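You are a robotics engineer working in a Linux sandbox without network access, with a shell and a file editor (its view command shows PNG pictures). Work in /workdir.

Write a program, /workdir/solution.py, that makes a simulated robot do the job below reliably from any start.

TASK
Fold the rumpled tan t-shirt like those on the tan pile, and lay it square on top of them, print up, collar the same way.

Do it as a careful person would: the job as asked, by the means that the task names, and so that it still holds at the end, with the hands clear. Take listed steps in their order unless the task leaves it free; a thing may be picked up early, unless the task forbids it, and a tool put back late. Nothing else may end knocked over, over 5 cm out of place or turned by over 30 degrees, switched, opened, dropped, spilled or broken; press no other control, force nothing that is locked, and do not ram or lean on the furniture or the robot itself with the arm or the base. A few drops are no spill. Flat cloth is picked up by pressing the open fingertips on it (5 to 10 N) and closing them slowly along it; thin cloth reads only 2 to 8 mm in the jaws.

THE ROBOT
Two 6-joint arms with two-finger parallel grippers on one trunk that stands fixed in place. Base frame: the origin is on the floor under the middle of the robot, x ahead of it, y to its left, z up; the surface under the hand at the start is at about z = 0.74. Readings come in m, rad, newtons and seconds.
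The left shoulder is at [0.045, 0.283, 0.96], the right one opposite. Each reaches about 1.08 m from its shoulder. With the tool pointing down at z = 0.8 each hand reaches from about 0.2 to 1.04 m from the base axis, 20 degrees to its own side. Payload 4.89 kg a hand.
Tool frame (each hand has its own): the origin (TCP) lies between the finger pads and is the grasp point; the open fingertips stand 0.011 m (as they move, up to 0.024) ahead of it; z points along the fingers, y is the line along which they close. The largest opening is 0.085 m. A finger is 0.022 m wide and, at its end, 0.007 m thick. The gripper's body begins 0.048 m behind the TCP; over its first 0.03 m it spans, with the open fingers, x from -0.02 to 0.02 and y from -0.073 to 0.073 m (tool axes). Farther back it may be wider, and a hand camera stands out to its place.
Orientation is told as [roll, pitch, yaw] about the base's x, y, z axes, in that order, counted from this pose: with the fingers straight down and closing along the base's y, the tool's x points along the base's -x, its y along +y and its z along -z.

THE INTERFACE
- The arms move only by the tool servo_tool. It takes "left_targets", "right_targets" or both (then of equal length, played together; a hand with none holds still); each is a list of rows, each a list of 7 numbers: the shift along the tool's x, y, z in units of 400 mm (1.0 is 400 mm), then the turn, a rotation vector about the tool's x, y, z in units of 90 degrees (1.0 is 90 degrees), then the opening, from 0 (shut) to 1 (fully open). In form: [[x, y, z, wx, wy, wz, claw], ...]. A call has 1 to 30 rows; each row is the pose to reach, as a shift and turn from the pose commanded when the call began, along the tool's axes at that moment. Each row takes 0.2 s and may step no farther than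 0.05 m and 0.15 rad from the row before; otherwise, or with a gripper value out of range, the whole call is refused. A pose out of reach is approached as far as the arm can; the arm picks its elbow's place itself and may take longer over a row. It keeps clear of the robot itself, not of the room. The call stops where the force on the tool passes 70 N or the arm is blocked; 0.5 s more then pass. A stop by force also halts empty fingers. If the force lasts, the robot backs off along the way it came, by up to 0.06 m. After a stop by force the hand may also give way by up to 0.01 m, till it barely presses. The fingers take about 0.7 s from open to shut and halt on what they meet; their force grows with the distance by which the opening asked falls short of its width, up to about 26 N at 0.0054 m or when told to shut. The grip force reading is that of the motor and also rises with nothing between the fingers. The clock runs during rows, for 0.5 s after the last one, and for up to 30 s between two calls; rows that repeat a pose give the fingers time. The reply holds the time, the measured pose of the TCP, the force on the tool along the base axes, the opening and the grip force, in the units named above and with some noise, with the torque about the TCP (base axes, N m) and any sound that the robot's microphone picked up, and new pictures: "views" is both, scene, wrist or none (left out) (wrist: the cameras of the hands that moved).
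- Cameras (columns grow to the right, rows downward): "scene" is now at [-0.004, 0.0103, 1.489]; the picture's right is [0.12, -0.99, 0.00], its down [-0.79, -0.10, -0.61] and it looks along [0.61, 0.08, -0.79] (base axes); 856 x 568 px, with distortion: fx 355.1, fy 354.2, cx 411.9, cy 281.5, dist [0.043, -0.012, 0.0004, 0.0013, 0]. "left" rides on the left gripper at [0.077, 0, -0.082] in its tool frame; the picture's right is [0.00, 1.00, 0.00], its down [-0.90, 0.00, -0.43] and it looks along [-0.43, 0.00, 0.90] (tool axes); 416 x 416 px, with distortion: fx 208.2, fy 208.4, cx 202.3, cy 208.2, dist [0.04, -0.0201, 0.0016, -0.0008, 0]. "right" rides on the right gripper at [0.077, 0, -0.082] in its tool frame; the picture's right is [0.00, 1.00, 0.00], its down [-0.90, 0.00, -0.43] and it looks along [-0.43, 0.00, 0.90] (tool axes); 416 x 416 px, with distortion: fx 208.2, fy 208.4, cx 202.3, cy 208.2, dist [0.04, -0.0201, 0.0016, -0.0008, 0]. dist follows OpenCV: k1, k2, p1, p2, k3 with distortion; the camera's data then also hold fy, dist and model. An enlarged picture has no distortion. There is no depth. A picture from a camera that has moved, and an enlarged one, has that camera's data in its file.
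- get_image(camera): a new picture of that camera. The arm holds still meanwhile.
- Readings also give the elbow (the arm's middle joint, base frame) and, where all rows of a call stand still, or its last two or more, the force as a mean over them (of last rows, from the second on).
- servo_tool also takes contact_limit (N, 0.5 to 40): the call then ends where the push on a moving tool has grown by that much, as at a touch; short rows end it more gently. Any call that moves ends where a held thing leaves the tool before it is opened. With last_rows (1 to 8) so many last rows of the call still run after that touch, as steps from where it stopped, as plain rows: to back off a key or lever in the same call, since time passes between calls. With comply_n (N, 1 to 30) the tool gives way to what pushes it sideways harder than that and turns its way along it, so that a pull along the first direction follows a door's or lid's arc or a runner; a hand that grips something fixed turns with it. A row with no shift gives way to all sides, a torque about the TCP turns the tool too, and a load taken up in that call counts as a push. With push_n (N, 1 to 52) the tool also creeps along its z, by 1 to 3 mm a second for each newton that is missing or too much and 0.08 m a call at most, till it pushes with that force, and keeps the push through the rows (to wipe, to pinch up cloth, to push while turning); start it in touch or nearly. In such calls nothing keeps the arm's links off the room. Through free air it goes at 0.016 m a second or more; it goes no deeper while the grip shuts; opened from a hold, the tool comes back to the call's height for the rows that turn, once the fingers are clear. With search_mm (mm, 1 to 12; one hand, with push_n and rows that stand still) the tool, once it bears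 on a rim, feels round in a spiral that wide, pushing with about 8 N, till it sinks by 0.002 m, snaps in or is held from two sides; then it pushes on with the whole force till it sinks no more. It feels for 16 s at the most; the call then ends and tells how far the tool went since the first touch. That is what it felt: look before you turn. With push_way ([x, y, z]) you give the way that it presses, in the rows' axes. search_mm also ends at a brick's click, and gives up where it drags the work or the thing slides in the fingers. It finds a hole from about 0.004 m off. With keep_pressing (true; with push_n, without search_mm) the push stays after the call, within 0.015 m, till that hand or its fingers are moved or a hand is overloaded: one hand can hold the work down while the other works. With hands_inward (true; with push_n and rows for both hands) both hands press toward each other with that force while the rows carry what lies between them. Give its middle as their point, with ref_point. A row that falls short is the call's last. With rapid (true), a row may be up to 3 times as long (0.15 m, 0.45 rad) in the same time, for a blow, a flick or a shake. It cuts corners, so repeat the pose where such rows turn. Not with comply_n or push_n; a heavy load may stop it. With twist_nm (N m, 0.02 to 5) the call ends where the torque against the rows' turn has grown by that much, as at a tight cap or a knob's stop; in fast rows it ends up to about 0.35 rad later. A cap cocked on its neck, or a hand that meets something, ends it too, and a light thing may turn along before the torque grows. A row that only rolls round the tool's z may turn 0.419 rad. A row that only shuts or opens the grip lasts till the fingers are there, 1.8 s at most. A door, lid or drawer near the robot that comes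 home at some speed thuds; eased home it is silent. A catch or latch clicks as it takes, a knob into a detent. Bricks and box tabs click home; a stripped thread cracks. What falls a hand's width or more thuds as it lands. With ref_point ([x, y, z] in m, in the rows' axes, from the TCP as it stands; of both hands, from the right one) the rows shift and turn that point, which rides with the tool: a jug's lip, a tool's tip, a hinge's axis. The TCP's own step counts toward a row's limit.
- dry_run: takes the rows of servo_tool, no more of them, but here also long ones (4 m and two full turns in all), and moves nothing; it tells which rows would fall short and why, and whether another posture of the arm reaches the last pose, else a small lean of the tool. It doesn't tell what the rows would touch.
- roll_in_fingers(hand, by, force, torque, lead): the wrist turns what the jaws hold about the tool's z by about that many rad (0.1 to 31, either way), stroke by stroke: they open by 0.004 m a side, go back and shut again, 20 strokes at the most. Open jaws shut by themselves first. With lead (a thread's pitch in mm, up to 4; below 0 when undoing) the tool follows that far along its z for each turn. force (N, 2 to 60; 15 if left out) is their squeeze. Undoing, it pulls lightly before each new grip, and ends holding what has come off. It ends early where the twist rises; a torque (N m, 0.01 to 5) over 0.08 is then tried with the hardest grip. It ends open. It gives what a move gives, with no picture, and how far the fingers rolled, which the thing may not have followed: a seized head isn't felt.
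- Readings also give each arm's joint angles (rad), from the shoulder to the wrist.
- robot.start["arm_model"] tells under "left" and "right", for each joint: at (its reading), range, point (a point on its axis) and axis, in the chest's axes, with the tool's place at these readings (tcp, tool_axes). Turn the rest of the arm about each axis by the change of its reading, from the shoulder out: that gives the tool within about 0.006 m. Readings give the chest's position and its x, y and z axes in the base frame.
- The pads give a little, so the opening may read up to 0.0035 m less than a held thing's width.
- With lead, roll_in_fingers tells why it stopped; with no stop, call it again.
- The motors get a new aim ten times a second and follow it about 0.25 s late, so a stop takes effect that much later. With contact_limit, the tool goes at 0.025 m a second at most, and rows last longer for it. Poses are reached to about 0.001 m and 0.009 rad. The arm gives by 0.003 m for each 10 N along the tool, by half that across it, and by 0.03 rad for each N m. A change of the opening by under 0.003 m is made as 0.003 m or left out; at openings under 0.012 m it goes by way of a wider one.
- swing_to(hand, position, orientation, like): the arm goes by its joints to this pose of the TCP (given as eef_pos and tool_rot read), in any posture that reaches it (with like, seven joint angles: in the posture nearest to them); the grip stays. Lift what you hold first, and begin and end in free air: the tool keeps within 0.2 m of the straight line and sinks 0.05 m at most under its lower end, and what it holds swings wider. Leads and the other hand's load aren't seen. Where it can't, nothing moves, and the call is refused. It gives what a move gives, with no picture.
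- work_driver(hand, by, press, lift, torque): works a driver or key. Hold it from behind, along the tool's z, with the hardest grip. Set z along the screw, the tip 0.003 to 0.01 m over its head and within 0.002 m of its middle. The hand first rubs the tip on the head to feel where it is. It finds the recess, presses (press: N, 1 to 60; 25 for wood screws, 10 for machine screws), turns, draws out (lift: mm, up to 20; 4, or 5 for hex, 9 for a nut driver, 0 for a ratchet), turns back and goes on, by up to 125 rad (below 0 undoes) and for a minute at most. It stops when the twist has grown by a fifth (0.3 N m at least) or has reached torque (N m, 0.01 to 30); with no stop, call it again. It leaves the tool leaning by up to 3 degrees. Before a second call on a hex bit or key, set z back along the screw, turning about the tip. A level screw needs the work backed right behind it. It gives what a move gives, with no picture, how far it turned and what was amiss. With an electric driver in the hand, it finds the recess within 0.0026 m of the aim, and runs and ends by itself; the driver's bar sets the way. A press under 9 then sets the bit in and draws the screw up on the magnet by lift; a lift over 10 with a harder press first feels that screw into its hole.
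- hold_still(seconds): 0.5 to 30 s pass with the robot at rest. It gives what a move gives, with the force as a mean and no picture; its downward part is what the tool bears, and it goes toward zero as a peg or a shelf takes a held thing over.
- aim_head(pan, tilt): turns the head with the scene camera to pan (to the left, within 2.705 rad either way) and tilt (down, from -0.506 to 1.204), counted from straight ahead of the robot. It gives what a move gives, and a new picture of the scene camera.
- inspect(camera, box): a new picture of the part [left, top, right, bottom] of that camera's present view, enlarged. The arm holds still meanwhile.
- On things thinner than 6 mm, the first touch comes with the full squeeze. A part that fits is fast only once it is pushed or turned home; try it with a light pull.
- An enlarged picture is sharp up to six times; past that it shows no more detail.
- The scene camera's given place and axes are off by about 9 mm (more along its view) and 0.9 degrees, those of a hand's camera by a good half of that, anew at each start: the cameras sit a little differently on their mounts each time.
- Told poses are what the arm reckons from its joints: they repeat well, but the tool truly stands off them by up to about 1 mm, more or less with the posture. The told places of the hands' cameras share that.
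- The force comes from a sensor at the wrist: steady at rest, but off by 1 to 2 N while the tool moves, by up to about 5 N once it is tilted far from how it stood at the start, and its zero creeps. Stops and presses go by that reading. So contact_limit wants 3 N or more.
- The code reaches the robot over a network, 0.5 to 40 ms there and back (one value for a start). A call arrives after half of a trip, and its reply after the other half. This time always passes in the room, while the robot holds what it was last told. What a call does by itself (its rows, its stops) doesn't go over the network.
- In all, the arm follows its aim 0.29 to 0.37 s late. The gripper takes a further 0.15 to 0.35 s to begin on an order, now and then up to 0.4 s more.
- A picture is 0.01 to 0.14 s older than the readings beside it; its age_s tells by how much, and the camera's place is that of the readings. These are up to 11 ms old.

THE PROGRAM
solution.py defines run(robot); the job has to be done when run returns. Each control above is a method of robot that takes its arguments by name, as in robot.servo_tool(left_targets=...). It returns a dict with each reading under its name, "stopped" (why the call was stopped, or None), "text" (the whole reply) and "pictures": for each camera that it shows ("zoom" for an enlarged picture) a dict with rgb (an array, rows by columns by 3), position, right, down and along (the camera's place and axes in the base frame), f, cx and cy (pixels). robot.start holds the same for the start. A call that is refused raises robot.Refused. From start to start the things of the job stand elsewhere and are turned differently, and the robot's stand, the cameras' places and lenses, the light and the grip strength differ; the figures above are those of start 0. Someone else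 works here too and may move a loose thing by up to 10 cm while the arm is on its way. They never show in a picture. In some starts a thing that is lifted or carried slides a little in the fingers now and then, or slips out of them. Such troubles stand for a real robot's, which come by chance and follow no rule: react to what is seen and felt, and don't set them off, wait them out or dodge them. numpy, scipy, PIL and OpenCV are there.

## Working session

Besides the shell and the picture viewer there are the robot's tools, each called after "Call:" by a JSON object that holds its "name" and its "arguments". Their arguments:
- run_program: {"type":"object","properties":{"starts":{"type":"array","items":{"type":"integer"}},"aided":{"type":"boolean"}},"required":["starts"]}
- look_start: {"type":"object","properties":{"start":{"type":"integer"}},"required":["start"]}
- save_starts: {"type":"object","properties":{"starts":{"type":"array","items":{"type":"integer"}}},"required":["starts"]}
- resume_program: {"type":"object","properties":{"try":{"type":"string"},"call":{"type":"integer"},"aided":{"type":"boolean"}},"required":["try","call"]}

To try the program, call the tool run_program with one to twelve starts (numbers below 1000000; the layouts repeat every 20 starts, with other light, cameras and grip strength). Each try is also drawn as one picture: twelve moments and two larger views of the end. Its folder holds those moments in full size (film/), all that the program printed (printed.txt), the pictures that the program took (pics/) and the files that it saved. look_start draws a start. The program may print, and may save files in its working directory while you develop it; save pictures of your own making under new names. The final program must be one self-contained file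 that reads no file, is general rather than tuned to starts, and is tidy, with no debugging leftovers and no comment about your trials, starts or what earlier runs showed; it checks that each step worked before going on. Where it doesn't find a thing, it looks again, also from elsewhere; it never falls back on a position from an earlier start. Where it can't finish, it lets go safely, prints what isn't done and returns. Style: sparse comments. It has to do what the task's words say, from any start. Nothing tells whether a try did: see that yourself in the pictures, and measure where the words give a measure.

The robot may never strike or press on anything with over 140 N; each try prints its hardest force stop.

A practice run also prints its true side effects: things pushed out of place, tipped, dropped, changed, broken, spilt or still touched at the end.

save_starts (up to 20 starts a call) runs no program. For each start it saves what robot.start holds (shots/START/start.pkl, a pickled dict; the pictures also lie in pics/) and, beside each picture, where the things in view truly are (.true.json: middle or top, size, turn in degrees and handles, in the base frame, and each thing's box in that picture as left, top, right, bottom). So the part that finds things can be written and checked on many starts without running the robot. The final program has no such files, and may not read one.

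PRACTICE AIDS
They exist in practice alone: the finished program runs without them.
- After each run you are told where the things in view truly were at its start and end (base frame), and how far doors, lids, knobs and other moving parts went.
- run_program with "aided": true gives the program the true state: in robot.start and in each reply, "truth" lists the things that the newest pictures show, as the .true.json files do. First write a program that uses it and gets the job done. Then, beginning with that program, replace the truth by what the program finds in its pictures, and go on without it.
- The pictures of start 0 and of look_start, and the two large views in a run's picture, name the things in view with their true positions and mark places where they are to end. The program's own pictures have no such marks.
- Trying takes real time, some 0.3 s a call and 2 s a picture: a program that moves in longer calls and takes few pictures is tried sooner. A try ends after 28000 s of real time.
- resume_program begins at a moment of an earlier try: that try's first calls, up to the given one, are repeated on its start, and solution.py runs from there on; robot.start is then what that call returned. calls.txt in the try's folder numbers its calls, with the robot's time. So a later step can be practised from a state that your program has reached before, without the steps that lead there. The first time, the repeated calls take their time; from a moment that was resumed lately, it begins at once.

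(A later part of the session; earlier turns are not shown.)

```bash
cd /workdir; cat dev/p_base.py dev/p_see.py dev/p_pile.py
```

```text
"""Fold the rumpled t-shirt and lay it square on the pile of folded ones."""
import cv2
import numpy as np
from scipy import ndimage
from scipy.spatial.transform import Rotation

HANDS = ("left", "right")
SIDE = {"left": 1.0, "right": -1.0}
TABLE = 0.74
UP = np.array([0.0, 0.0, 1.0])
QUARTER = np.pi / 2


class Trouble(Exception):
    pass


class Missed(Trouble):
    """The shirt lies as it lay, so the step can be tried again."""


def expect(condition, otherwise):
    if not condition:
        raise Trouble(otherwise)


def vec(*values):
    return np.array(values, float)


def unit(angle):
    return vec(np.cos(angle), np.sin(angle))


def angle_of(d):
    return np.arctan2(d[1], d[0])


def wrap(angle):
    return (angle + np.pi) % (2 * np.pi) - np.pi


def length(d):
    return np.linalg.norm(d, axis=-1)


def at(xy, height):
    return vec(xy[0], xy[1], TABLE + height)


class Frame:
    """Garment coordinates: u to the left of the heading, v back from the origin."""

    def __init__(self, origin, heading):
        self.origin, self.heading = np.asarray(origin, float), heading
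        self.ahead, self.left = unit(heading), unit(heading + QUARTER)

    def xy(self, u, v):
        return self.origin + np.multiply.outer(u, self.left) - np.multiply.outer(v, self.ahead)

    def uv(self, xy):
        d = xy - self.origin
        return d @ self.left, -d @ self.ahead

    def box(self, right, left, front, back):
        return self.xy(vec(right, left, left, right), vec(front, front, back, back))

# Seeing: every picture is redrawn as a plan of the table.

CELL = 0.0015
PLAN_CORNER = vec(1.2, 0.66)
PLAN_ROWS, PLAN_COLS = 700, 1060
CAMERAS = ("scene",) + HANDS
MOUNT_SPREAD = np.array([[6, 6, 12, 10, 10, 10], [3.5, 3.5, 7, 6, 6, 6], [3.5, 3.5, 7, 6, 6, 6]]) / 1000


def to_xy(px):
    return PLAN_CORNER - np.asarray(px, float)[..., ::-1] * CELL


def to_px(xy):
    return ((PLAN_CORNER - xy) / CELL)[..., ::-1]


PLAN = to_xy(np.dstack(np.meshgrid(np.arange(PLAN_COLS), np.arange(PLAN_ROWS)))).astype("f4")


def blur(image, sigma):
    return cv2.GaussianBlur(image.astype("f4"), (0, 0), sigma)


def grown(mask, by):
    if by < 0:
        return cv2.distanceTransform(mask.astype("u1"), cv2.DIST_L2, 5) > -by / CELL
    return cv2.distanceTransform((~mask).astype("u1"), cv2.DIST_L2, 5) <= by / CELL


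def patches(mask, least_area=0.004):
    _, labels, stats, _ = cv2.connectedComponentsWithStats(mask.astype("u1"), connectivity=4)
    order = 1 + np.argsort(-stats[1:, cv2.CC_STAT_AREA])
    return [labels == i for i in order if stats[i, cv2.CC_STAT_AREA] * CELL**2 > least_area]


def polygon(points):
    return cv2.fillPoly(np.zeros(PLAN.shape[:2], "u1"), [to_px(points).round().astype("i4")], 1) > 0


def tint(rgb, sigma=1.2):
    """Excess of green: low on the brown table, high on the tan cloth, in warm or cold light."""
    return np.log(blur(rgb, sigma) + 4) @ np.float32([-1, 2, -1])


def two_levels(values):
    cut = np.percentile(values, [5, 95]).mean()
    for _ in range(5):
        low, high = np.median(values[values < cut]), np.median(values[values >= cut])
        cut = (low + high) / 2
    return low, high


def detail(rgb):
    grey = np.log(blur(rgb[..., 1], 1) + 12)
    return grey - blur(grey, 6)


class View:
    def __init__(self, camera, picture, mount):
        self.camera, self.picture = camera, picture
        self.remount(mount)

    def remount(self, mount):
        told = np.stack([self.picture[k] for k in ("right", "down", "along")], 1)
        self.axes = told @ Rotation.from_rotvec(mount[3:]).as_matrix()
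        self.origin = self.picture["position"] + told @ mount[:3]

    def pixels(self, xy, height):
        p = self.picture
        d = xy @ self.axes[:2].astype("f4") + ((at((0, 0), height) - self.origin) @ self.axes).astype("f4")
        x, y = (d[..., i] / np.maximum(d[..., 2], 1e-3) for i in (0, 1))
        k1, k2, p1, p2, k3 = np.float32(p.get("dist", [0] * 5))
        r2 = np.minimum(x * x + y * y, 3)
        radial = 1 + r2 * (k1 + r2 * (k2 + r2 * k3))
        col = p["cx"] + p["f"] * (x * radial + 2 * p1 * x * y + p2 * (r2 + 2 * x * x))
        row = p["cy"] + p.get("fy", p["f"]) * (y * radial + 2 * p2 * x * y + p1 * (r2 + 2 * y * y))
        return np.where(r2 < 3, col, -9).astype("f4"), row.astype("f4")

    def plan(self, height, cells=PLAN):
        """The picture as if all lay at this height, and where it shows anything."""
        col, row = self.pixels(cells, height)
        rgb = np.ascontiguousarray(self.picture["rgb"])
        above_fingers = self.picture["cy"] + 0.11 * self.picture["f"]
        last_row = rgb.shape[0] - 3 if self.camera == "scene" else above_fingers
        seen = (col > 2) & (col < rgb.shape[1] - 3) & (row > 2) & (row < last_row)
        return cv2.remap(rgb, col, row, cv2.INTER_LINEAR), seen


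def shared_rays(views, reach, half=11, height=0.01):
    """Rays (camera axes) from each view to small marks that at least three of them show."""
    plans = [view.plan(height) for view in views]
    images = [detail(rgb) for rgb, _ in plans]
    span = half + reach
    inner = np.pad(np.ones((PLAN_ROWS - 2 * span, PLAN_COLS - 2 * span), bool), span)
    usable = [grown(seen, -1.5 * half * CELL) & inner for _, seen in plans]
    shared = (usable[0] & (sum(usable) > 2)).astype("u1")
    rays = []
    for c, r in cv2.goodFeaturesToTrack(images[0], 400, 0.003, 10, mask=shared, blockSize=9)[:, 0].astype(int):
        mark = images[0][r - half:r + half + 1, c - half:c + half + 1]
        found = np.zeros((len(views), 3))
        for i, view in enumerate(views):
            if not usable[i][r, c]:
                continue
            around = images[i][r - span:r + span + 1, c - span:c + span + 1]
            fit = cv2.matchTemplate(around, mark, cv2.TM_CCOEFF_NORMED)
            _, best, _, (a, b) = cv2.minMaxLoc(fit)
            rival = cv2.circle(fit.copy(), (a, b), 4, -1, -1).max()
            if best < max(0.75, rival + 0.06) or max(abs(a - reach), abs(b - reach)) == reach:
                continue
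            before, after = vec(fit[b, a - 1], fit[b - 1, a]), vec(fit[b, a + 1], fit[b + 1, a])
            px = vec(c + a, r + b) - reach + 0.5 * (before - after) / (before + after - 2 * best - 1e-6)
            ray = (at(to_xy(px), height) - view.origin) @ view.axes
            found[i] = ray / length(ray)
        if found.any(1).sum() > 2:
            rays.append(found)
    return np.array(rays)


def fit_mounts(views):
    """Offsets of the cameras on their mounts that make their rays meet, the lowest on the table."""
    def meet(x, rays, weight):
        mounts = dict(zip(CAMERAS, x.reshape(3, 6) * MOUNT_SPREAD))
        for view in views:
            view.remount(mounts[view.camera])
        d = np.einsum("vij,kvj->kvi", np.array([view.axes for view in views]), rays)
        origins = np.array([view.origin for view in views])
        across = (np.eye(3) - d[..., :, None] * d[..., None, :]) * weight[..., None, None]
        points = np.linalg.solve(across.sum(1), np.einsum("kvij,vj->ki", across, origins)[..., None])[..., 0]
        gaps = points[:, None] - origins
        return points[:, 2], (gaps - d * (gaps * d).sum(-1, keepdims=True)) * (weight > 0)[..., None]

    def errors(x):
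        heights, gaps = meet(x, rays, weight)
        sag = heights[flat].mean() - TABLE - 0.001
        return np.r_[(gaps * np.sqrt(weight)[..., None]).ravel() / 0.002, x, sag / 0.0007]

    x = np.zeros(18)
    for reach in (24, 16):
        rays = shared_rays(views, reach)
        if len(rays) < 20:
            break
        weight = rays.any(-1) * 1.0
        for scale in (0.008, 0.004, 0.002, 0.002):
            heights, gaps = meet(x, rays, weight)
            sure = length(gaps).max(1) <= max(2 * scale, np.median(length(gaps).max(1)))
            flat = sure & (abs(heights - np.percentile(heights[sure], 10, method="nearest")) < 0.003)
            weight = rays.any(-1) / (1 + (length(gaps) / scale) ** 2) ** 2
            now = errors(x)
            slopes = np.stack([(errors(x + 0.01 * e) - now) / 0.01 for e in np.eye(18)], 1)
            x = x - np.linalg.lstsq(slopes, now, rcond=None)[0]
        meet(x, rays, weight)
    return dict(zip(CAMERAS, x.reshape(3, 6) * MOUNT_SPREAD))


def drift(before, after, mask, height):
    """How far the thing under the mask has clearly moved between two views."""
    old, new = (np.clip(detail(view.plan(height)[0]), -0.08, 0.08) for view in (before, after))
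    mask, reach = grown(mask, 0.01), 80
    x, y, w, h = cv2.boundingRect(mask.astype("u1"))
    mark = (old * mask)[y:y + h, x:x + w]
    around = np.pad(new, reach)[y:y + h + 2 * reach, x:x + w + 2 * reach]
    fit = cv2.matchTemplate(around, mark, cv2.TM_CCORR) / (mark**2).sum()
    _, best, _, place = cv2.minMaxLoc(fit)
    log("DRIFT", height, round(best, 2), round(float(fit[reach, reach]), 2), place)
    moved = best > max(0.35, 1.6 * fit[reach - 2:reach + 3, reach - 2:reach + 3].max())
    return (to_xy(place) - to_xy((reach, reach))) * moved


def shows_print(view, collar, mask):
    green = np.log(blur(view.plan(0.006)[0][..., 1], 0.8) + 12)
    ink = cv2.morphologyEx(green, cv2.MORPH_BLACKHAT, np.ones((9, 9), "u1")) > 0.25
    chest = collar.box(-0.09, 0.09, 0.14, 0.33)
    share = (ink & polygon(chest) & grown(mask, -0.015)).sum() / polygon(chest).sum()
    log("PRINT", round(share, 3))
    return share > 0.04


class Shape:
    """The outline of a piece of cloth on the table."""

    COLLAR = np.array([[0.079, 0.002], [0.06, 0.009], [0.04, 0.014], [0.02, 0.017], [0.0, 0.018],
                       [0.088, 0.01], [0.098, 0.019], [0.11, 0.025], [0.125, 0.032]])

    def __init__(self, mask):
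        self.mask = mask
        inside, outside = (cv2.distanceTransform(m.astype("u1"), cv2.DIST_L2, 5) for m in (mask, ~mask))
        self.depths = (inside - outside - np.where(mask, 0.5, -0.5)) * CELL
        outline = max(cv2.findContours(mask.astype("u1"), cv2.RETR_EXTERNAL, cv2.CHAIN_APPROX_NONE)[0], key=len)
        self.outline = to_xy(outline[:, 0])
        self.middle = PLAN[mask].mean(0, dtype=float)

    def depth(self, xy):
        px = to_px(np.asarray(xy))
        return ndimage.map_coordinates(self.depths, [px[..., 1], px[..., 0]], order=1, mode="nearest")

    def edge(self, start, direction):
        """The last point of cloth on a line."""
        line = start + np.outer(np.arange(-0.3, 0.8, 0.001), direction)
        inside = np.flatnonzero(self.depth(line) > 0)
        expect(len(inside), "the shirt does not lie as expected")
        return line[inside[-1]]

    def side(self, frame, side, stations):
        """u of a side edge at each v."""
        return np.array([frame.uv(self.edge(frame.xy(0, v), side * frame.left))[0] for v in stations])

    def corner(self, direction):
        reach = self.outline @ direction
        return self.outline[reach > reach.max() - 0.003].mean(0)

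    def collar(self, near=None):
        """The frame between the two tips of the collar, found on the outline, or None."""
        ring = ndimage.gaussian_filter1d(self.outline, 1.5, axis=0, mode="wrap")
        bulge = length(ring - (np.roll(ring, 7, 0) + np.roll(ring, -7, 0)) / 2)
        bulge *= self.depth((np.roll(ring, 7, 0) + np.roll(ring, -7, 0)) / 2) > 0
        tips = ring[(bulge == ndimage.maximum_filter1d(bulge, 9, mode="wrap")) & (bulge > 0.0012)]
        u, v = np.vstack([self.COLLAR, self.COLLAR * [-1, 1]]).T
        best, least = None, 0.007 if near else 0.005
        for a in tips:
            for b in tips[abs(length(tips - a) - 0.152) < 0.03]:
                frame = Frame((a + b) / 2, angle_of(a - b) - QUARTER)
                frame.origin += 0.002 * frame.ahead
                if near and (length(frame.origin - near.origin) > 0.16 or frame.ahead @ near.ahead < 0.8):
                    continue
                misfit = np.abs(self.depth(frame.xy(u * length(a - b) / 0.155, v))).mean()
                if misfit < least and self.depth(frame.xy(vec(-0.07, 0, 0.07), vec(0.05, 0.06, 0.05))).min() > 0.01:
                    best, least = frame, misfit
        return best


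class Table:
    def __init__(self, view):
        rgb, seen = view.plan(0)
        values = tint(rgb, 2.5)
        before_robot = seen & (abs(PLAN - vec(0.65, -0.1)) < (0.25, 0.45)).all(-1)
        low, high = two_levels(values[before_robot])
        bare = patches(grown(seen & (blur(values, 3) < low + 0.35 * (high - low)), -0.006), 0.1)
        expect(bare, "the table is not in sight")
        top = grown(bare[0], 0.006)
        xs = np.array([PLAN[cells, 0, 0][[-1, 0]] for cells in top.T if cells.any()], float)
        ys = np.array([PLAN[0, cells, 1][[-1, 0]] for cells in top if cells.any()], float)
        self.near, self.right = (np.percentile(ends[:, 0], 30) for ends in (xs, ys))
        self.far, self.left = (np.percentile(ends[:, 1], 70) for ends in (xs, ys))
        self.corners = np.array([[self.near, self.right], [self.near, self.left], [self.far, self.left], [self.far, self.right]])
        self.mask = grown(polygon(self.corners), -0.004)
        self.levels = {}

    def tone(self, view, height):
        """0 on the bare table and 1 on cloth, and where that is known."""
        rgb, seen = view.plan(height)
        seen &= self.mask
        values = tint(rgb)
        if view.camera not in self.levels:
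            self.levels[view.camera] = two_levels(values[seen])
        low, high = self.levels[view.camera]
        return np.where(rgb.min(-1) > 215, 1, (values - low) / (high - low)), seen

    def cloth(self, views, height=0.003):
        """Cells that no view shows bare."""
        covered, known = self.mask.copy(), np.zeros_like(self.mask)
        for view in views:
            tone, seen = self.tone(view, height)
            covered &= ~seen | ((tone > 0.65) & (blur(tone, 3) > 0.45))
            known |= seen
        return grown(grown(ndimage.binary_fill_holes(covered & known), -0.0015), 0.0015)


class Pile:
    """The pile as seen from above: its height, its outline, and the frame at the collar of a shirt laid on it."""

    def __init__(self, table, above, others, middle):
        col, row = to_px(middle).round().astype(int)
        cells = PLAN[row - 70:row + 70, col - 60:col + 60]

        def likeness(height):
            model = detail(above.plan(height, cells)[0])
            plans = [view.plan(height, cells) for view in others]
            return sum(np.corrcoef(model.ravel(), detail(rgb).ravel())[0, 1] for rgb, seen in plans if seen.all())

        self.height = max(np.arange(0.01, 0.12, 0.002), key=likeness)
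        cores = patches(grown(table.cloth([above], self.height - 0.01), -0.04))
        expect(cores, "the pile is not in sight")
        mask = grown(min(cores, key=lambda core: length(PLAN[core].mean(0) - middle)), 0.04)
        centre, size, angle = cv2.minAreaRect(PLAN[mask])
        heading = np.radians(angle) + QUARTER * (size[1] > size[0])
        top = grown(mask, -0.04)
        ink = np.average(PLAN[top], 0, detail(above.plan(self.height)[0])[top] ** 2)
        if (ink - centre) @ unit(heading) > 0:
            heading += np.pi
        self.width, self.length = sorted(size)
        self.frame = Frame(centre + self.length / 2 * unit(heading), wrap(heading))
        self.view = others[0]

    def corners(self):
        return self.frame.box(-self.width / 2, self.width / 2, 0, self.length)
```

```bash
cd /workdir; cat dev/p_move.py dev/p_run.py
```

```text
# Moving: paths are laid out for the fingertips, and the tool leans where the reach asks for it.

ARM_BASE = {hand: vec(0.06, 0.42 * SIDE[hand], 0.96) for hand in HANDS}
FINGERTIP = 0.023
FULL_OPENING = 0.085
LONGEST_STRETCH = 0.797


class Interrupted(Trouble):
    pass


def flat(xy):
    return vec(xy[0], xy[1], 0)


def turned(axes, about, angle):
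    return Rotation.from_rotvec(about / length(about) * angle).as_matrix() @ axes


def down(yaw):
    """Fingers down, closing across the direction yaw."""
    return turned(np.diag([-1.0, 1.0, -1.0]), UP, yaw)


def closing_along(direction, usual_yaw):
    return down(usual_yaw + wrap(2 * (angle_of(direction) - QUARTER - usual_yaw)) / 2)


def turn_between(a, b):
    return Rotation.from_matrix(a.T @ b).as_rotvec()


def blend(a, b, t):
    return a[0] + t * (b[0] - a[0]), a[1] @ Rotation.from_rotvec(t * turn_between(a[1], b[1])).as_matrix()


def wrist_of(hand, tip, axes):
    """The arm's two wrist points, from its base, and the normal of the plane that the arm moves in."""
    outer = tip - (0.242 + FINGERTIP) * axes[:, 2] - ARM_BASE[hand]
    normal = flat(unit(angle_of(outer) + QUARTER + SIDE[hand] * np.arcsin(0.134 / max(length(outer[:2]), 0.14))))
    offset = np.cross(axes[:, 2], normal)
    return outer - 0.1 * offset / length(offset), outer, normal


def stretch(hand, tip, axes):
    """The distance that upper arm and forearm have to span."""
    inner, _, normal = wrist_of(hand, tip, axes)
    return length(inner - (inner @ normal) * normal)


def last_joint(hand, tip, axes):
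    inner, outer, _ = wrist_of(hand, tip, axes)
    return np.arctan2(-axes[:, 0] @ np.cross(outer - inner, axes[:, 2]), -axes[:, 0] @ (outer - inner))


def spheres(hand, tip, axes):
    """The arm as rows of centre and radius."""
    inner, outer, normal = wrist_of(hand, tip, axes)
    out, inward, span = np.cross(normal, UP), -SIDE[hand] * normal, min(stretch(hand, tip, axes), 0.8169)
    rise = np.arctan2(inner[2], inner @ out) + np.arccos((0.425**2 + span**2 - 0.392**2) / (2 * 0.425 * span))
    elbow = 0.425 * (np.cos(rise) * out + np.sin(rise) * UP)
    palm = tip - ARM_BASE[hand] - 0.095 * axes[:, 2]
    links = [(0.137 * inward, elbow + 0.137 * inward, 0.06), (elbow + 0.17 * inward, elbow - 0.03 * inward, 0.062),
             (elbow, inner - 0.127 * inward, 0.045), (inner - 0.17 * inward, inner, 0.045),
             (1.5 * inner - 0.5 * outer, outer, 0.045), (outer - 0.05 * axes[:, 2], palm, 0.045),
             (palm - 0.05 * axes[:, 1], palm + 0.05 * axes[:, 1], 0.025), (palm, palm + 0.077 * axes[:, 0], 0.022)]
    return np.vstack([np.linspace(np.r_[a + ARM_BASE[hand], r], np.r_[b + ARM_BASE[hand], r], 10) for a, b, r in links])


def clearance(poses):
    left, right = (spheres(hand, *poses[hand]) for hand in HANDS)
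    return (length(left[:, None, :3] - right[:, :3]) - left[:, 3:] - right[:, 3]).min()


def within_reach(hand, tip, axes, about=None, limits=(0.165, LONGEST_STRETCH)):
    """The axes, leaned as little as will do."""
    about, most = (np.cross(tip - ARM_BASE[hand], UP), 1.5) if about is None else (about, 0.8)
    tried = []
    for angle in sorted(np.arange(-0.8, most + 0.01, 0.02), key=abs):
        leaning = turned(axes, about, angle)
        span = stretch(hand, tip, leaning)
        tried.append((abs(span - np.clip(span, *limits)), leaning))
        if tried[-1][0] == 0:
            break
    return min(tried, key=lambda pair: pair[0])[1]


class Arms:
    def __init__(self, robot):
        self.robot, self.now = robot, robot.start
        self.opening = {hand: FULL_OPENING for hand in HANDS}

    def pose(self, hand):
        axes = Rotation.from_euler("xyz", self.now[hand + "_tool_rot"]).as_matrix() @ down(0)
        return self.now[hand + "_eef_pos"] + FINGERTIP * axes[:, 2], axes

    def tip(self, hand):
        return self.pose(hand)[0]

    def holding(self):
        return all(self.now[hand + "_opening"] > 0.001 for hand in HANDS)

    def force(self, hand):
        return np.array(self.now[hand + "_ft_force"])

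    def play(self, rows, openings=None, **options):
        """rows: for each step of time, the poses (fingertip, axes) of the hands that move."""
        for first in range(0, len(rows), 30):
            targets = {}
            for hand in rows[0]:
                tip, axes = self.pose(hand)
                claws = openings or [self.opening[hand]] * 30
                targets[hand + "_targets"] = [
                    np.r_[(p - tip - FINGERTIP * (a - axes)[:, 2]) @ axes / 0.4, turn_between(axes, a) / QUARTER, claw / FULL_OPENING].tolist()
                    for (p, a), claw in zip((row[hand] for row in rows[first:first + 30]), claws)]
            self.now = self.robot.servo_tool(**targets, **options)
            if self.now["stopped"]:
                raise Interrupted(self.now["stopped"])
            if max(length(self.tip(hand) - tip) for hand, (tip, _) in rows[first:first + 30][-1].items()) > 0.04:
                raise Interrupted("an arm fell short of its aim")

    def plan(self, keys, step=0.043, limit=LONGEST_STRETCH):
        """Rows that lead through the keys; each key gives a hand a pose, or a fingertip place alone."""
        aim = {hand: self.pose(hand) for hand in HANDS if any(hand in key for key in keys)}
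        path, steps = [aim], [0.0]
        for key in keys:
            begin, aim = aim, dict(aim)
            for hand, goal in key.items():
                aim[hand] = goal if isinstance(goal, tuple) else (goal, aim[hand][1])
            parts = 2 + int(max(length(aim[h][0] - begin[h][0]) for h in aim) / 0.03)
            for t in np.arange(1, parts + 1) / parts:
                poses = {hand: blend(begin[hand], aim[hand], t) for hand in aim}
                poses = {hand: (tip, within_reach(hand, tip, axes, limits=(0.165, limit))) for hand, (tip, axes) in poses.items()}
                shift = max(length(poses[h][0] - path[-1][h][0]) for h in aim)
                turn = max(length(turn_between(poses[h][1], path[-1][h][1])) for h in aim)
                steps.append(steps[-1] + max(shift / step, turn / 0.13, 1e-6))
                path.append(poses)
        rows = []
        for x in np.interp(np.linspace(0, steps[-1], 2 + int(steps[-1]))[1:], steps, range(len(steps))):
            i = min(int(x), len(path) - 2)
            rows.append({hand: blend(path[i][hand], path[i + 1][hand], x - i) for hand in aim})
        return rows

    def move(self, *keys, step=0.043, limit=LONGEST_STRETCH, rest=0, **options):
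        rows = self.plan(keys, step, limit)
        self.play(rows + rows[-1:] * rest, **options)

    def travel(self, goal, **options):
        """Takes empty hands to their poses by a way on which the arms stay apart and no wrist winds up."""
        now = {hand: self.pose(hand) for hand in HANDS}

        def merit(rows):
            rolls = np.array([[last_joint(hand, *row[hand]) for hand in row] for row in rows])
            return min(clearance({**now, **row}) for row in rows) - (abs(rolls).max() > 2.95)

        ways = [[goal]] + [[{hand: goal[hand]}, goal] for hand in goal]
        for yaw in (0, -1.2, 1.2):
            home = {hand: (vec(0.52, 0.3 * SIDE[hand], 1.0), down(yaw)) for hand in HANDS}
            ways += [[home] + way for way in ways[:1 + len(goal)]]
        tried = []
        for keys in ways:
            rows = self.plan(keys)
            tried.append((merit(rows), rows))
            if tried[-1][0] > min(0.04, clearance(now) - 0.005, clearance({**now, **rows[-1]}) - 0.005):
                break
        self.play(max(tried, key=lambda pair: pair[0])[1], **options)

    def stay(self, hands, rows=1, **options):
        self.play([{hand: self.pose(hand) for hand in hands}] * rows, **options)

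    def grip(self, hands, opening, **options):
        self.opening.update({hand: opening for hand in hands})
        self.stay(hands, **options)

    def hover(self, spots, opening, height=0.07):
        self.opening.update({hand: opening for hand in spots})
        self.travel({hand: (at(xy, height), within_reach(hand, at(xy, 0), axes, axes[:, 1], (0.18, LONGEST_STRETCH - 0.002)))
                     for hand, (xy, axes) in spots.items()})

    def press(self, hands, force, free):
        for _ in range(4):
            self.stay(hands, 3, push_n=force)
            if all(self.force(hand)[2] - free[hand] > 0.68 * force for hand in hands):
                break

    def pinch(self, hands, force=8, thickness=0.004, towards=None):
        """From a hover: presses the open fingertips on the cloth and shuts them along it.

        The finger on the side that towards gives stays in its place."""
        free = {hand: self.force(hand)[2] for hand in hands}
        self.move({hand: at(self.tip(hand), thickness + 0.011 * abs(self.pose(hand)[1][2, 0])) for hand in hands}, step=0.014)
        self.press(hands, force, free)
        if towards:
            wide = self.opening[hands[0]]
            gaps = np.linspace(wide, 0.014, 2 + int(wide / 0.009))[1:].tolist()
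            ways = {hand: flat(towards[hand]) - abs(self.pose(hand)[1][2, 1]) * UP for hand in hands}
            self.play([{hand: (self.tip(hand) + ways[hand] * (wide - gap) / 2, self.pose(hand)[1]) for hand in hands}
                       for gap in gaps], gaps, push_n=force)
        self.grip(hands, 0, push_n=force)

    def let_go(self, opening=0.025, sweep=None):
        """Opens both hands, slides them by sweep out from under the cloth, and lifts them."""
        self.grip(HANDS, opening)
        clear = {hand: self.tip(hand) + (flat(sweep[hand]) if sweep else 0) for hand in HANDS}
        above = {hand: clear[hand] - 0.03 * self.pose(hand)[1][:, 2] + 0.06 * UP for hand in HANDS}
        self.move(clear, above, step=0.016 if sweep else 0.025)


def retry(job, action, variants):
    for variant in variants:
        try:
            return action(*variant)
        except (Trouble, job.robot.Refused) as trouble:
            log("TROUBLE", trouble)
            last = trouble
            job.put_down()
    raise last


def run(robot):
    job = Job(robot)
    try:
        retry(job, job.survey, [(-0.12,), (-0.22,), (0.0,)])
        retry(job, job.fold_and_stack, [()] * V["rounds"])
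        job.check_pile()
    except (Trouble, robot.Refused) as trouble:
        print("The shirt is not neatly folded on the pile:", trouble)
```

```bash
cd /workdir; cat dev/p_job.py
```

```text
# The job: spread the shirt, turn it over with one side folded in, fold the other side, halve it, stack it.

SHIRT_LENGTH, HALF_BODY = 0.688, 0.235
ALONG_BODY = np.arange(0.1, 0.63, 0.04)
TOLERANCE = 0.025


def camera_over(xy, height, yaw):
    """The pose in which a hand's camera, at this height, has the place amid what it sees beside the fingers."""
    return at(xy + (0.077 - 0.1 * height) * unit(yaw), height - 0.082 - FINGERTIP), down(yaw)


def through(key, ways, parts=5):
    keys = [key(*ways[0])]
    for a, b in zip(ways, ways[1:]):
        keys += [key(*(x + t * (y - x) for x, y in zip(a, b))) for t in np.arange(1, parts + 1) / parts]
    return keys


class Job:
    def __init__(self, robot):
        self.robot, self.arms = robot, Arms(robot)
        self.mounts = {camera: np.zeros(6) for camera in CAMERAS}

    def scene(self):
        picture = self.robot.inspect(camera="scene", box=self.box)["pictures"]["zoom"]
        return View("scene", picture, self.mounts["scene"])

    def hand_views(self, hands):
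        return [View(hand, self.arms.now["pictures"][hand], self.mounts[hand]) for hand in hands]

    def views_from(self, **places):
        """Each place is x, y, height and yaw of a hand's camera."""
        self.arms.travel({hand: camera_over(place[:2], *place[2:]) for hand, place in places.items()}, views="wrist")
        return self.hand_views(places)

    def survey(self, pan):
        picture = self.robot.aim_head(pan=pan, tilt=0.92)["pictures"]["scene"]
        cols, rows = View("scene", picture, np.zeros(6)).pixels(vec((0.25, -0.8), (0.25, 0.55), (1.1, -0.8), (1.1, 0.55)), 0)
        size = vec(*picture["rgb"].shape[1::-1]) - 1
        self.box = np.clip([(cols.min(), rows.min()), (cols.max(), rows.max())], 0, size).astype(int).ravel().tolist()
        views = self.views_from(left=(0.45, 0.26 + pan + 0.12, 0.5, 0), right=(0.45, -0.28 + pan + 0.12, 0.5, 0))
        views.insert(0, self.scene())
        table = Table(views[0])
        corner = vec(table.near, table.left, 0, 0)
        for left, right in (((0.33, -0.28, 0.36, -1.3), (0.28, -0.74, 0.36, 1.3)),
                            ((0.38, -0.28, 0.42, -2.7), (0.35, -0.97, 0.42, 2.2)),
                            ((0.28, -0.44, 0.33, -0.5), (0.23, -0.89, 0.36, 0.3))):
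            views += self.views_from(left=corner + left, right=corner + right)
        self.mounts = fit_mounts(views)
        self.table = Table(views[0])
        self.find_pile(views)

    def find_pile(self, views):
        blocks = patches(grown(grown(self.table.cloth(views, 0.02), -0.04), 0.04), 0.05)
        expect(blocks, "the pile is not in sight")
        block = max(blocks, key=lambda b: b.sum() / np.prod(cv2.minAreaRect(np.argwhere(b).astype("f4"))[1]))
        self.pile = self.measure_pile(PLAN[block].mean(0, dtype=float), views)

    def measure_pile(self, middle, views):
        return Pile(self.table, self.views_from(right=(*middle, 0.5, QUARTER))[0], views, middle)

    def pile_drift(self, view):
        return drift(self.pile.view, view, polygon(self.pile.corners()), self.pile.height)

    def look(self, near):
        """Finds the shirt, from other places too if need be; gives the frame at its collar, or None."""
        table, pieces = self.table, []
        for x, y, height in ((0.4, 0, 0.5), (0.28, -0.08, 0.44), (0.5, 0.05, 0.44)):
            self.views = self.views_from(left=(table.near + x, table.left + y - 0.19, height, -QUARTER),
                                         right=(table.near + x, table.left + y - 0.66, height, QUARTER))
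            self.views.insert(0, self.scene())
            moved = self.pile_drift(self.views[0])
            if moved.any():
                self.pile = self.measure_pile(self.pile.corners().mean(0) + moved, self.views)
            pieces = patches(table.cloth(self.views) & ~grown(polygon(self.pile.corners()), 0.03), 0.02)
            self.shirt = Shape(pieces[0]) if pieces else None
            collar = self.shirt and self.shirt.collar(near)
            if collar:
                return collar
        expect(pieces, "the shirt is not in sight")
        if near:
            u, v = near.uv(self.shirt.outline)
            front = v[abs(u) < 0.1].min(initial=1)
            expect(abs(front) < 0.04, "the collar is not where it was laid")
            return Frame(near.xy(0, front), near.heading)

    def take(self, spots, opening=0.035, **options):
        self.arms.hover(spots, opening)
        if drift(self.views[0], self.scene(), self.shirt.mask, 0.006).any():
            raise Missed("the shirt has been moved")
        self.arms.pinch(HANDS, **options)
        if not self.arms.holding():
            raise Missed("a pinch caught no cloth")

    def carry(self, *keys, **options):
        self.arms.move(*keys, **options)
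        expect(self.arms.holding(), "the shirt slipped out of the fingers")

    def put_down(self):
        """Opens the hands; what they hold in the air is first trailed down onto the table."""
        arms, table = self.arms, self.table
        if all(arms.opening.values()):
            return
        tips = {hand: arms.tip(hand) for hand in HANDS}
        middle = (tips["left"] + tips["right"]) / 2
        if middle[2] > TABLE + 0.045:
            ways = [at((table.near + 0.2, table.left - 0.3), max(0.35, middle[2] - TABLE)), at((table.near + 0.5, table.left - 0.5), 0.03)]
            try:
                arms.move(*[{hand: way + flat(tip - middle) for hand, tip in tips.items()} for way in ways])
            except Interrupted:
                arms.move({hand: at(arms.tip(hand), 0.03) for hand in HANDS}, contact_limit=8)
        arms.let_go()

    def shake_out(self, heading):
        """Lifts the shirt by two far ends and trails it down again, to bring the collar out."""
        ends = {hand: self.shirt.corner(unit(heading + side * QUARTER)) for hand, side in SIDE.items()}
        inward = {hand: (self.shirt.middle - end) / length(self.shirt.middle - end) for hand, end in ends.items()}
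        self.take({hand: (ends[hand] + 0.03 * inward[hand], down(0)) for hand in HANDS})
        self.carry({hand: at(self.arms.tip(hand) + flat(0.04 * inward[hand]), 0.55) for hand in HANDS})
        self.put_down()

    def shoulder(self, collar, u, usual_yaw):
        inner, middle, outer = (self.shirt.edge(collar.xy(u + d, 0.1), collar.ahead) for d in (-0.015, 0, 0.015))
        return middle - 0.019 * collar.ahead, closing_along(outer - inner, usual_yaw)

    def hem_corner(self, frame, side, inset, back):
        """A place by the hem's corner, so far inside the side edge and the hem."""
        corner = self.shirt.corner(side * frame.left - frame.ahead)
        hem = self.shirt.edge(corner - 0.03 * side * frame.left, -frame.ahead)
        return self.shirt.edge(hem + back * frame.ahead, side * frame.left) - inset * side * frame.left

    def spread(self, collar, _):
        """Lifts the shirt by its shoulders and lays it out at full length."""
        table, spots = self.table, {}
        collar.heading = wrap(collar.heading)
        expect(abs(collar.heading) < 1.9, "the collar lies toward the robot")
        for hand, widest in (("left", 0.19), ("right", 0.13)):
            us = np.arange(0.07, widest + 0.01, 0.02)
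            unfolded = self.shirt.depth(collar.xy(SIDE[hand] * (us + 0.03), 0.8 * us)) > 0
            spots[hand] = self.shoulder(collar, SIDE[hand] * max(us[unfolded], default=0.07), collar.heading)
        self.take(spots, 0.04)
        held = {hand: collar.uv(xy) for hand, (xy, _) in spots.items()}
        yaws = {hand: wrap(angle_of(axes[:, 1]) - QUARTER - collar.heading) for hand, (_, axes) in spots.items()}

        def key(xy, height, heading, slope, tilt):
            frame, poses = Frame(xy, heading), {}
            for hand, (u, v) in held.items():
                lower = v - held["right"][1]
                tip = at(frame.xy(u - 0.008 * SIDE[hand], lower * np.cos(slope)), height - lower * np.sin(slope))
                poses[hand] = tip, turned(down(heading + yaws[hand]), flat(frame.left), -tilt)
            return poses

        goal = Frame(vec(table.near + 0.42, table.left - 0.715), np.radians(-62))
        self.carry(*through(key, [(collar.xy(0, held["right"][1]), 0.08, collar.heading, 0.3, 0.15),
                                  (goal.xy(0.07, 0.4), 0.36, (collar.heading + goal.heading) / 2, QUARTER, 0.4),
                                  (goal.xy(0, V["top1"][0]), V["top1"][1], goal.heading, QUARTER, V["top1"][4])]))
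        self.carry(*through(key, [(goal.xy(0, V["top1"][2]), V["top1"][3], goal.heading, QUARTER, 0.5),
                                  (goal.xy(0, 0.09), 0.09, goal.heading, 0.9, 0.4),
                                  (goal.origin, 0.016, goal.heading, 0, 0.2)]))
        self.arms.let_go()
        return Frame(goal.xy(0, -held["right"][1]), goal.heading)

    def tauten(self):
        """Draws the left hand away until the cloth between the hands just pulls; gives their distance."""
        arms = self.arms
        way = arms.tip("left") - arms.tip("right")
        way /= length(way)
        arms.stay(HANDS, 3)
        slack = (arms.force("right") - arms.force("left")) @ way / 2
        for _ in range(8):
            self.carry({"left": arms.tip("left") + 0.01 * way}, rest=2)
            if (arms.force("right") - arms.force("left")) @ way / 2 - slack > 1.5:
                break
        return length(arms.tip("left") - arms.tip("right"))

    def turn_over(self, collar, laid):
        """Hangs the shirt from the line of its first fold and lays it print down, with that side folded in."""
        if not V["single"]:
            return self.turn_over_old(collar, laid)
        table, shirt, body = self.table, self.shirt, Frame(collar.origin, laid.heading)
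        corner, flap = shirt.corner(body.left - body.ahead), V["flap"]
        ring = shirt.outline[abs(length(shirt.outline - corner) - flap) < 0.002]
        on_hem = ring[np.argmin(ring @ (body.left + body.ahead))]
        hem = on_hem + V["inside"] * unit(angle_of(corner - on_hem) - QUARTER)
        shoulder = self.shoulder(collar, V["u2"], body.heading)[0]
        expect(length(hem - shoulder) > 0.5 and body.uv(corner)[0] > 0.05, "the shirt is not spread out")
        self.take({"left": (hem, closing_along(corner - on_hem, body.heading)), "right": (shoulder, down(body.heading))}, force=V["f2"])
        goal = Frame(vec(max(0.512, table.near + 0.18), table.left - 0.812), -QUARTER)
        span, y = min(length(hem - shoulder), 0.595), goal.origin[1] + 0.056

        def key(x, height):
            return {"left": (at((x, y + span), height), down(-QUARTER)), "right": (at((x, y), height), down(-QUARTER))}

        way, top, end = (hem - shoulder) / length(hem - shoulder), table.far - 0.085, goal.origin[0] - V["u2"] + 0.015
        self.carry({"left": at(shoulder + span * way, 0.1), "right": at(shoulder, 0.1)}, key(top - 0.1, 0.42), key(top, 0.53))
        span = self.tauten()
        self.carry(key(end + 0.41, 0.39), key(end + 0.075, 0.06), key(end, 0.016))
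        self.arms.let_go(0.02, {hand: vec(-0.025, 0) for hand in HANDS})
        return goal

    def turn_over_old(self, collar, laid):
        """Hangs the shirt from one side and lays it print down, with that side folded in."""
        arms, table, body = self.arms, self.table, Frame(collar.origin, laid.heading)
        u = V["u2"]
        shoulder, hem = self.shoulder(collar, u, body.heading)[0], self.hem_corner(body, 1, 0.016, 0.02)
        expect(length(hem - shoulder) > 0.53 and body.uv(hem)[0] > 0.04, "the shirt is not spread out")
        self.take({"left": (hem, down(body.heading)), "right": (shoulder, down(body.heading))})
        span, flap = min(length(hem - shoulder), 0.585), HALF_BODY - 0.016 - u
        goal = Frame(vec(max(0.512, table.near + 0.18), table.left - 0.812), -QUARTER)

        def key(x, height, skew=flap - V["rise2"], rise=V["rise2"]):
            y = goal.origin[1] + 0.056
            return {"left": (at((x - skew, y + np.sqrt(span**2 - skew**2 - rise**2)), height + rise), down(-QUARTER)),
                    "right": (at((x, y), height), down(-QUARTER))}

        way, top, end = (hem - shoulder) / length(hem - shoulder), table.far - 0.085, goal.origin[0] - u + 0.015
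        self.carry({"left": at(shoulder + span * way, 0.1), "right": at(shoulder, 0.1)}, key(top - 0.1, 0.42, 0.12, 0), key(top, 0.53))
        span = self.tauten()
        low = key(end, 0.016, flap - 0.013, 0)
        low["left"] = low["left"][0] + 0.025 * UP
        self.carry(key(end + 0.41, 0.39), key(end + 0.075, 0.06), low)
        crease, y = goal.origin[0] - V["near"], low["left"][1] - 0.006
        self.carry({"left": at((crease, y), flap - 0.01)}, {"left": at((crease + flap - 0.015, y), 0.02)}, step=0.025)
        arms.let_go(0.02, {"left": vec(0, 0), "right": vec(-0.025, 0)})
        return goal

    def fold_side(self, collar, laid):
        """Folds the far side in, with its sleeve."""
        shirt, frame = self.shirt, Frame(collar.origin, laid.heading)
        frame = Frame(frame.origin, frame.heading + np.polyfit(ALONG_BODY, shirt.side(frame, -1, ALONG_BODY), 1)[0])
        near, tip = shirt.side(frame, -1, ALONG_BODY), shirt.corner(frame.left + 0.3 * frame.ahead)
        hem = self.hem_corner(frame, 1, 0.012, 0.02)
        expect(not shows_print(self.views[0], frame, shirt.mask), "the print is still on top")
        expect(np.ptp(near) < 0.04 and abs(near.mean() + V["near"]) < 0.04, "the first side is not folded straight")
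        expect(length(hem - frame.xy(HALF_BODY, SHIRT_LENGTH - 0.02)) < 0.08, "the shirt does not lie flat")
        crease = near.mean() + np.clip(-2 * near.mean(), V["W"] - 0.01, V["W"] + 0.004)
        sleeve = self.shoulder(frame, min(frame.uv(tip)[0] - 0.028, V["u3"]), -1.0)
        twists = {"left": 0, "right": -2 * wrap(angle_of(sleeve[1][:, 1]) - QUARTER - frame.heading)}
        spots = {"left": (hem, down(frame.heading)), "right": sleeve}
        self.take(spots)
        keys = [{} for _ in range(8)]
        for hand, (xy, axes) in spots.items():
            u, v = frame.uv(xy)
            loose = u - crease - 0.0175 * abs(axes[:2, 1] @ frame.left) - 0.007
            for key, angle in zip(keys, np.linspace(0, np.pi, 9)[1:]):
                across = crease + np.cos(angle) * (u - crease if angle < QUARTER else loose)
                along = v + SIDE[hand] * 0.006 * np.sqrt(abs(np.sin(angle)))
                height = 0.4 * loose * np.sin(angle) + 0.022 * min(1, angle)
                key[hand] = at(frame.xy(across, along), height), turned(axes, UP, twists[hand] * angle / np.pi)
        self.carry(*keys, step=0.03)
        self.arms.let_go()
        return frame

    def fold_in_half(self, collar, laid):
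        """Takes the shoulders over the corners of the hem, which brings the print on top."""
        arms, shirt, frame = self.arms, self.shirt, Frame(collar.origin, laid.heading)
        left, right = shirt.side(frame, 1, ALONG_BODY), shirt.side(frame, -1, ALONG_BODY)
        expect(abs(left - right - V["W"]).max() < 0.06, "the sides are not folded in evenly")
        skew, u = np.polyfit(ALONG_BODY, (left + right) / 2, 1)
        frame = Frame(frame.xy(u, 0), frame.heading + skew)
        slant, spots, inward, hems = 0.2, {}, {}, {}
        for hand, side in SIDE.items():
            inward[hand] = -np.cos(slant) * side * frame.left - np.sin(slant) * frame.ahead
            corner = shirt.edge(frame.xy(shirt.side(frame, side, [0.07])[0] - 0.02 * side, 0.1), frame.ahead)
            spots[hand] = corner + 0.005 * side * frame.left - 0.017 * frame.ahead, closing_along(inward[hand], 0.5 * side)
            hems[hand] = shirt.edge(self.hem_corner(frame, side, 0.015, 0.025), -frame.ahead) + 0.015 * side * frame.left
        self.take(spots, 0.033, towards=inward, thickness=0.006)
        held = {hand: frame.uv(arms.tip(hand)[:2]) for hand in HANDS}
        collar_v = frame.uv((hems["left"] + hems["right"]) / 2)[1] + V["hem"]
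        keys = [{} for _ in range(10)]
        for hand, (u, v) in held.items():
            lean = -0.25 * frame.ahead if hand == "left" else 0.2 * frame.left
            for key, angle in zip(keys, np.linspace(0, np.pi, 11)[1:]):
                t = (1 - np.cos(angle)) / 2
                xy = frame.xy(u + 0.002 * SIDE[hand], v + t * (collar_v + 0.004 - 2 * v))
                yaw = frame.heading + QUARTER + SIDE[hand] * (QUARTER - slant) * (1 - angle / QUARTER)
                key[hand] = at(xy, 0.14 * np.sin(angle) + 0.022 * min(1, angle)), turned(down(yaw), flat(lean), t * length(lean))
        self.carry(*keys, step=0.035)
        arms.let_go(0.02, {hand: 0.025 * (np.cos(slant) * side * frame.left - np.sin(slant) * frame.ahead) for hand, side in SIDE.items()})
        self.hems = {"left": hems["right"], "right": hems["left"]}
        return Frame(frame.xy(0, collar_v), wrap(frame.heading + np.pi))

    def take_all_layers(self, frame, slant, tilt):
        """Scoops up the hem's corners with the shoulders on them; gives where they are held."""
        arms, opening = self.arms, 0.058
        hems = {hand: frame.uv(corner) for hand, corner in self.hems.items()}
        v = max(v for _, v in hems.values()) + 0.013 - 0.02 * np.sin(slant)
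        spots, inward = {}, {}
        for hand, side in SIDE.items():
            inward[hand] = -np.cos(slant) * side * frame.left - np.sin(slant) * frame.ahead
            axes = turned(closing_along(inward[hand], frame.heading + np.pi), np.cross(flat(inward[hand]), UP), tilt)
            spots[hand] = frame.xy(hems[hand][0], v) + (V["bite5"] - opening / 2 * np.cos(tilt)) * inward[hand], axes
        self.take(spots, opening, towards=inward, force=10, thickness=0.003 + opening / 2 * np.sin(tilt))
        tips = {hand: arms.tip(hand) for hand in HANDS}
        lift = [{hand: tip + up * UP - back * flat(frame.ahead) for hand, tip in tips.items()} for up, back in ((0.025, 0), (0.1, 0.06), (0.2, 0.16))]
        self.carry(*lift, step=0.03, limit=0.8, views="wrist")
        covered = self.table.cloth(self.hand_views(HANDS))
        stays = [covered[polygon(frame.box(u - 0.01 * SIDE[hand], u - 0.05 * SIDE[hand], v + 0.008, v + 0.035))].mean() for hand, (u, v) in hems.items()]
        self.note("lifted", stays)
        if max(stays) > 0.7:
            self.carry(*lift[::-1], {hand: tip + 0.006 * UP for hand, tip in tips.items()}, step=0.03, limit=0.8)
            arms.let_go(0.02, {hand: -0.03 * inward[hand] for hand in HANDS})
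            raise Missed("the hem stays behind")
        return [frame.uv(tips[hand][:2]) for hand in HANDS]

    def stack(self, collar, laid):
        """Takes all layers at the corners beside the collar and lays the shirt on the pile."""
        pile, frame = self.pile, Frame(collar.origin, laid.heading)
        stations = np.arange(0.08, 0.3, 0.03)
        frame.origin = frame.xy(np.mean([self.shirt.side(frame, side, stations) for side in (1, -1)]), 0)
        size = frame.uv(self.shirt.edge(frame.origin, -frame.ahead))[1]
        expect(shows_print(self.views[0], frame, self.shirt.mask), "the print is not on top")
        expect(abs(size - pile.length) < 0.04, "the shirt is not folded to the size of the pile")
        slant, tilt = V["slant5"], V["scoop"]
        left, right = self.take_all_layers(frame, slant, tilt)
        us, v = {"left": left[0] + 0.002, "right": right[0] - 0.002}, (left[1] + right[1]) / 2
        hang = size - v
        log("HELD", left, right, "size", size)

        def key(xy, height, heading, out_left, ahead_left, out_right, ahead=0):
            travel, poses = Frame(xy, heading), {}
            for hand, out in (("left", out_left), ("right", out_right)):
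                axes = turned(down(heading + np.pi - SIDE[hand] * slant), flat(travel.ahead), -SIDE[hand] * out)
                poses[hand] = at(travel.xy(us[hand], 0), height), turned(axes, flat(travel.left), ahead_left * (hand == "left") - ahead)
            return poses

        top = Frame(pile.frame.xy(0, (pile.length - size) / 2 - 0.002) + self.pile_drift(self.scene()), pile.frame.heading)
        out = top.xy(us["left"], v) - ARM_BASE["left"][:2]
        beyond_reach = out * max(0, 1 - 1.088 / length(out))
        end = top.xy(0, v) - beyond_reach
        top.origin -= beyond_reach * 0.012 / max(length(beyond_reach), 0.012)
        self.carry(*through(key, [(frame.xy(0, v + 0.17), 0.215, frame.heading - 0.05, tilt, 0, tilt),
                                  (frame.xy(0, 0.35), hang + 0.04, frame.heading - 0.35, tilt, 0, 0.1),
                                  (top.xy(0.32, size - 0.1), hang + pile.height + 0.07, top.heading + 0.5, 0.4, 0.3, 0),
                                  (top.xy(0, size + V["start5"]), hang + pile.height + V["clear5"], top.heading, 0.6, 0.6, 0)]), limit=0.8, rest=3)
        self.carry(*through(key, [(top.xy(0, size + V["start5"]), hang + pile.height, top.heading, 0.6, 0.6, 0, 0),
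                                  (end - 0.05 * top.ahead, pile.height + 0.06, top.heading, 0.5, 0, 0.3, V["ahead5"]),
                                  (end, pile.height + 0.024, top.heading, 0.5, 0, 0.3, V["ahead5"])]), step=0.03, limit=0.802)
        self.arms.let_go(0.02, {"left": 0.03 * top.left, "right": 0.03 * (np.sin(slant) * top.ahead - np.cos(slant) * top.left)})

    def attempt(self, step, laid):
        """Looks at what the last step has laid, and does the next one."""
        for tries_left in (2, 1, 0):
            collar = self.look(laid)
            try:
                if not collar:
                    self.shake_out(0.6 * (tries_left - 1))
                    raise Missed("the collar is hidden")
                return step(collar, laid)
            except Missed as missed:
                log("MISSED", missed)
                if not tries_left:
                    raise
                self.put_down()

    def fold_and_stack(self):
        laid = None
        for step in (self.spread, self.turn_over, self.fold_side, self.fold_in_half, self.stack):
            laid = self.attempt(step, laid)

    def check_pile(self):
        before, table = self.pile, self.table
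        self.views = self.views_from(left=(table.near + 0.3, table.left - 0.19, 0.5, -QUARTER),
                                     right=(table.near + 0.3, table.left - 0.66, 0.5, QUARTER))
        self.views.insert(0, self.scene())
        now = self.measure_pile(before.corners().mean(0), self.views)
        u, v = before.frame.uv(now.corners()) - np.array(before.frame.uv(before.corners()))
        log("CHECK", now.height, now.width, now.length, u.round(3), v.round(3))
        expect(now.height > before.height + 0.005, "the shirt is not on the pile")
        expect(abs(np.r_[u, v]).max() < TOLERANCE, "the shirt does not lie square on the pile")
```

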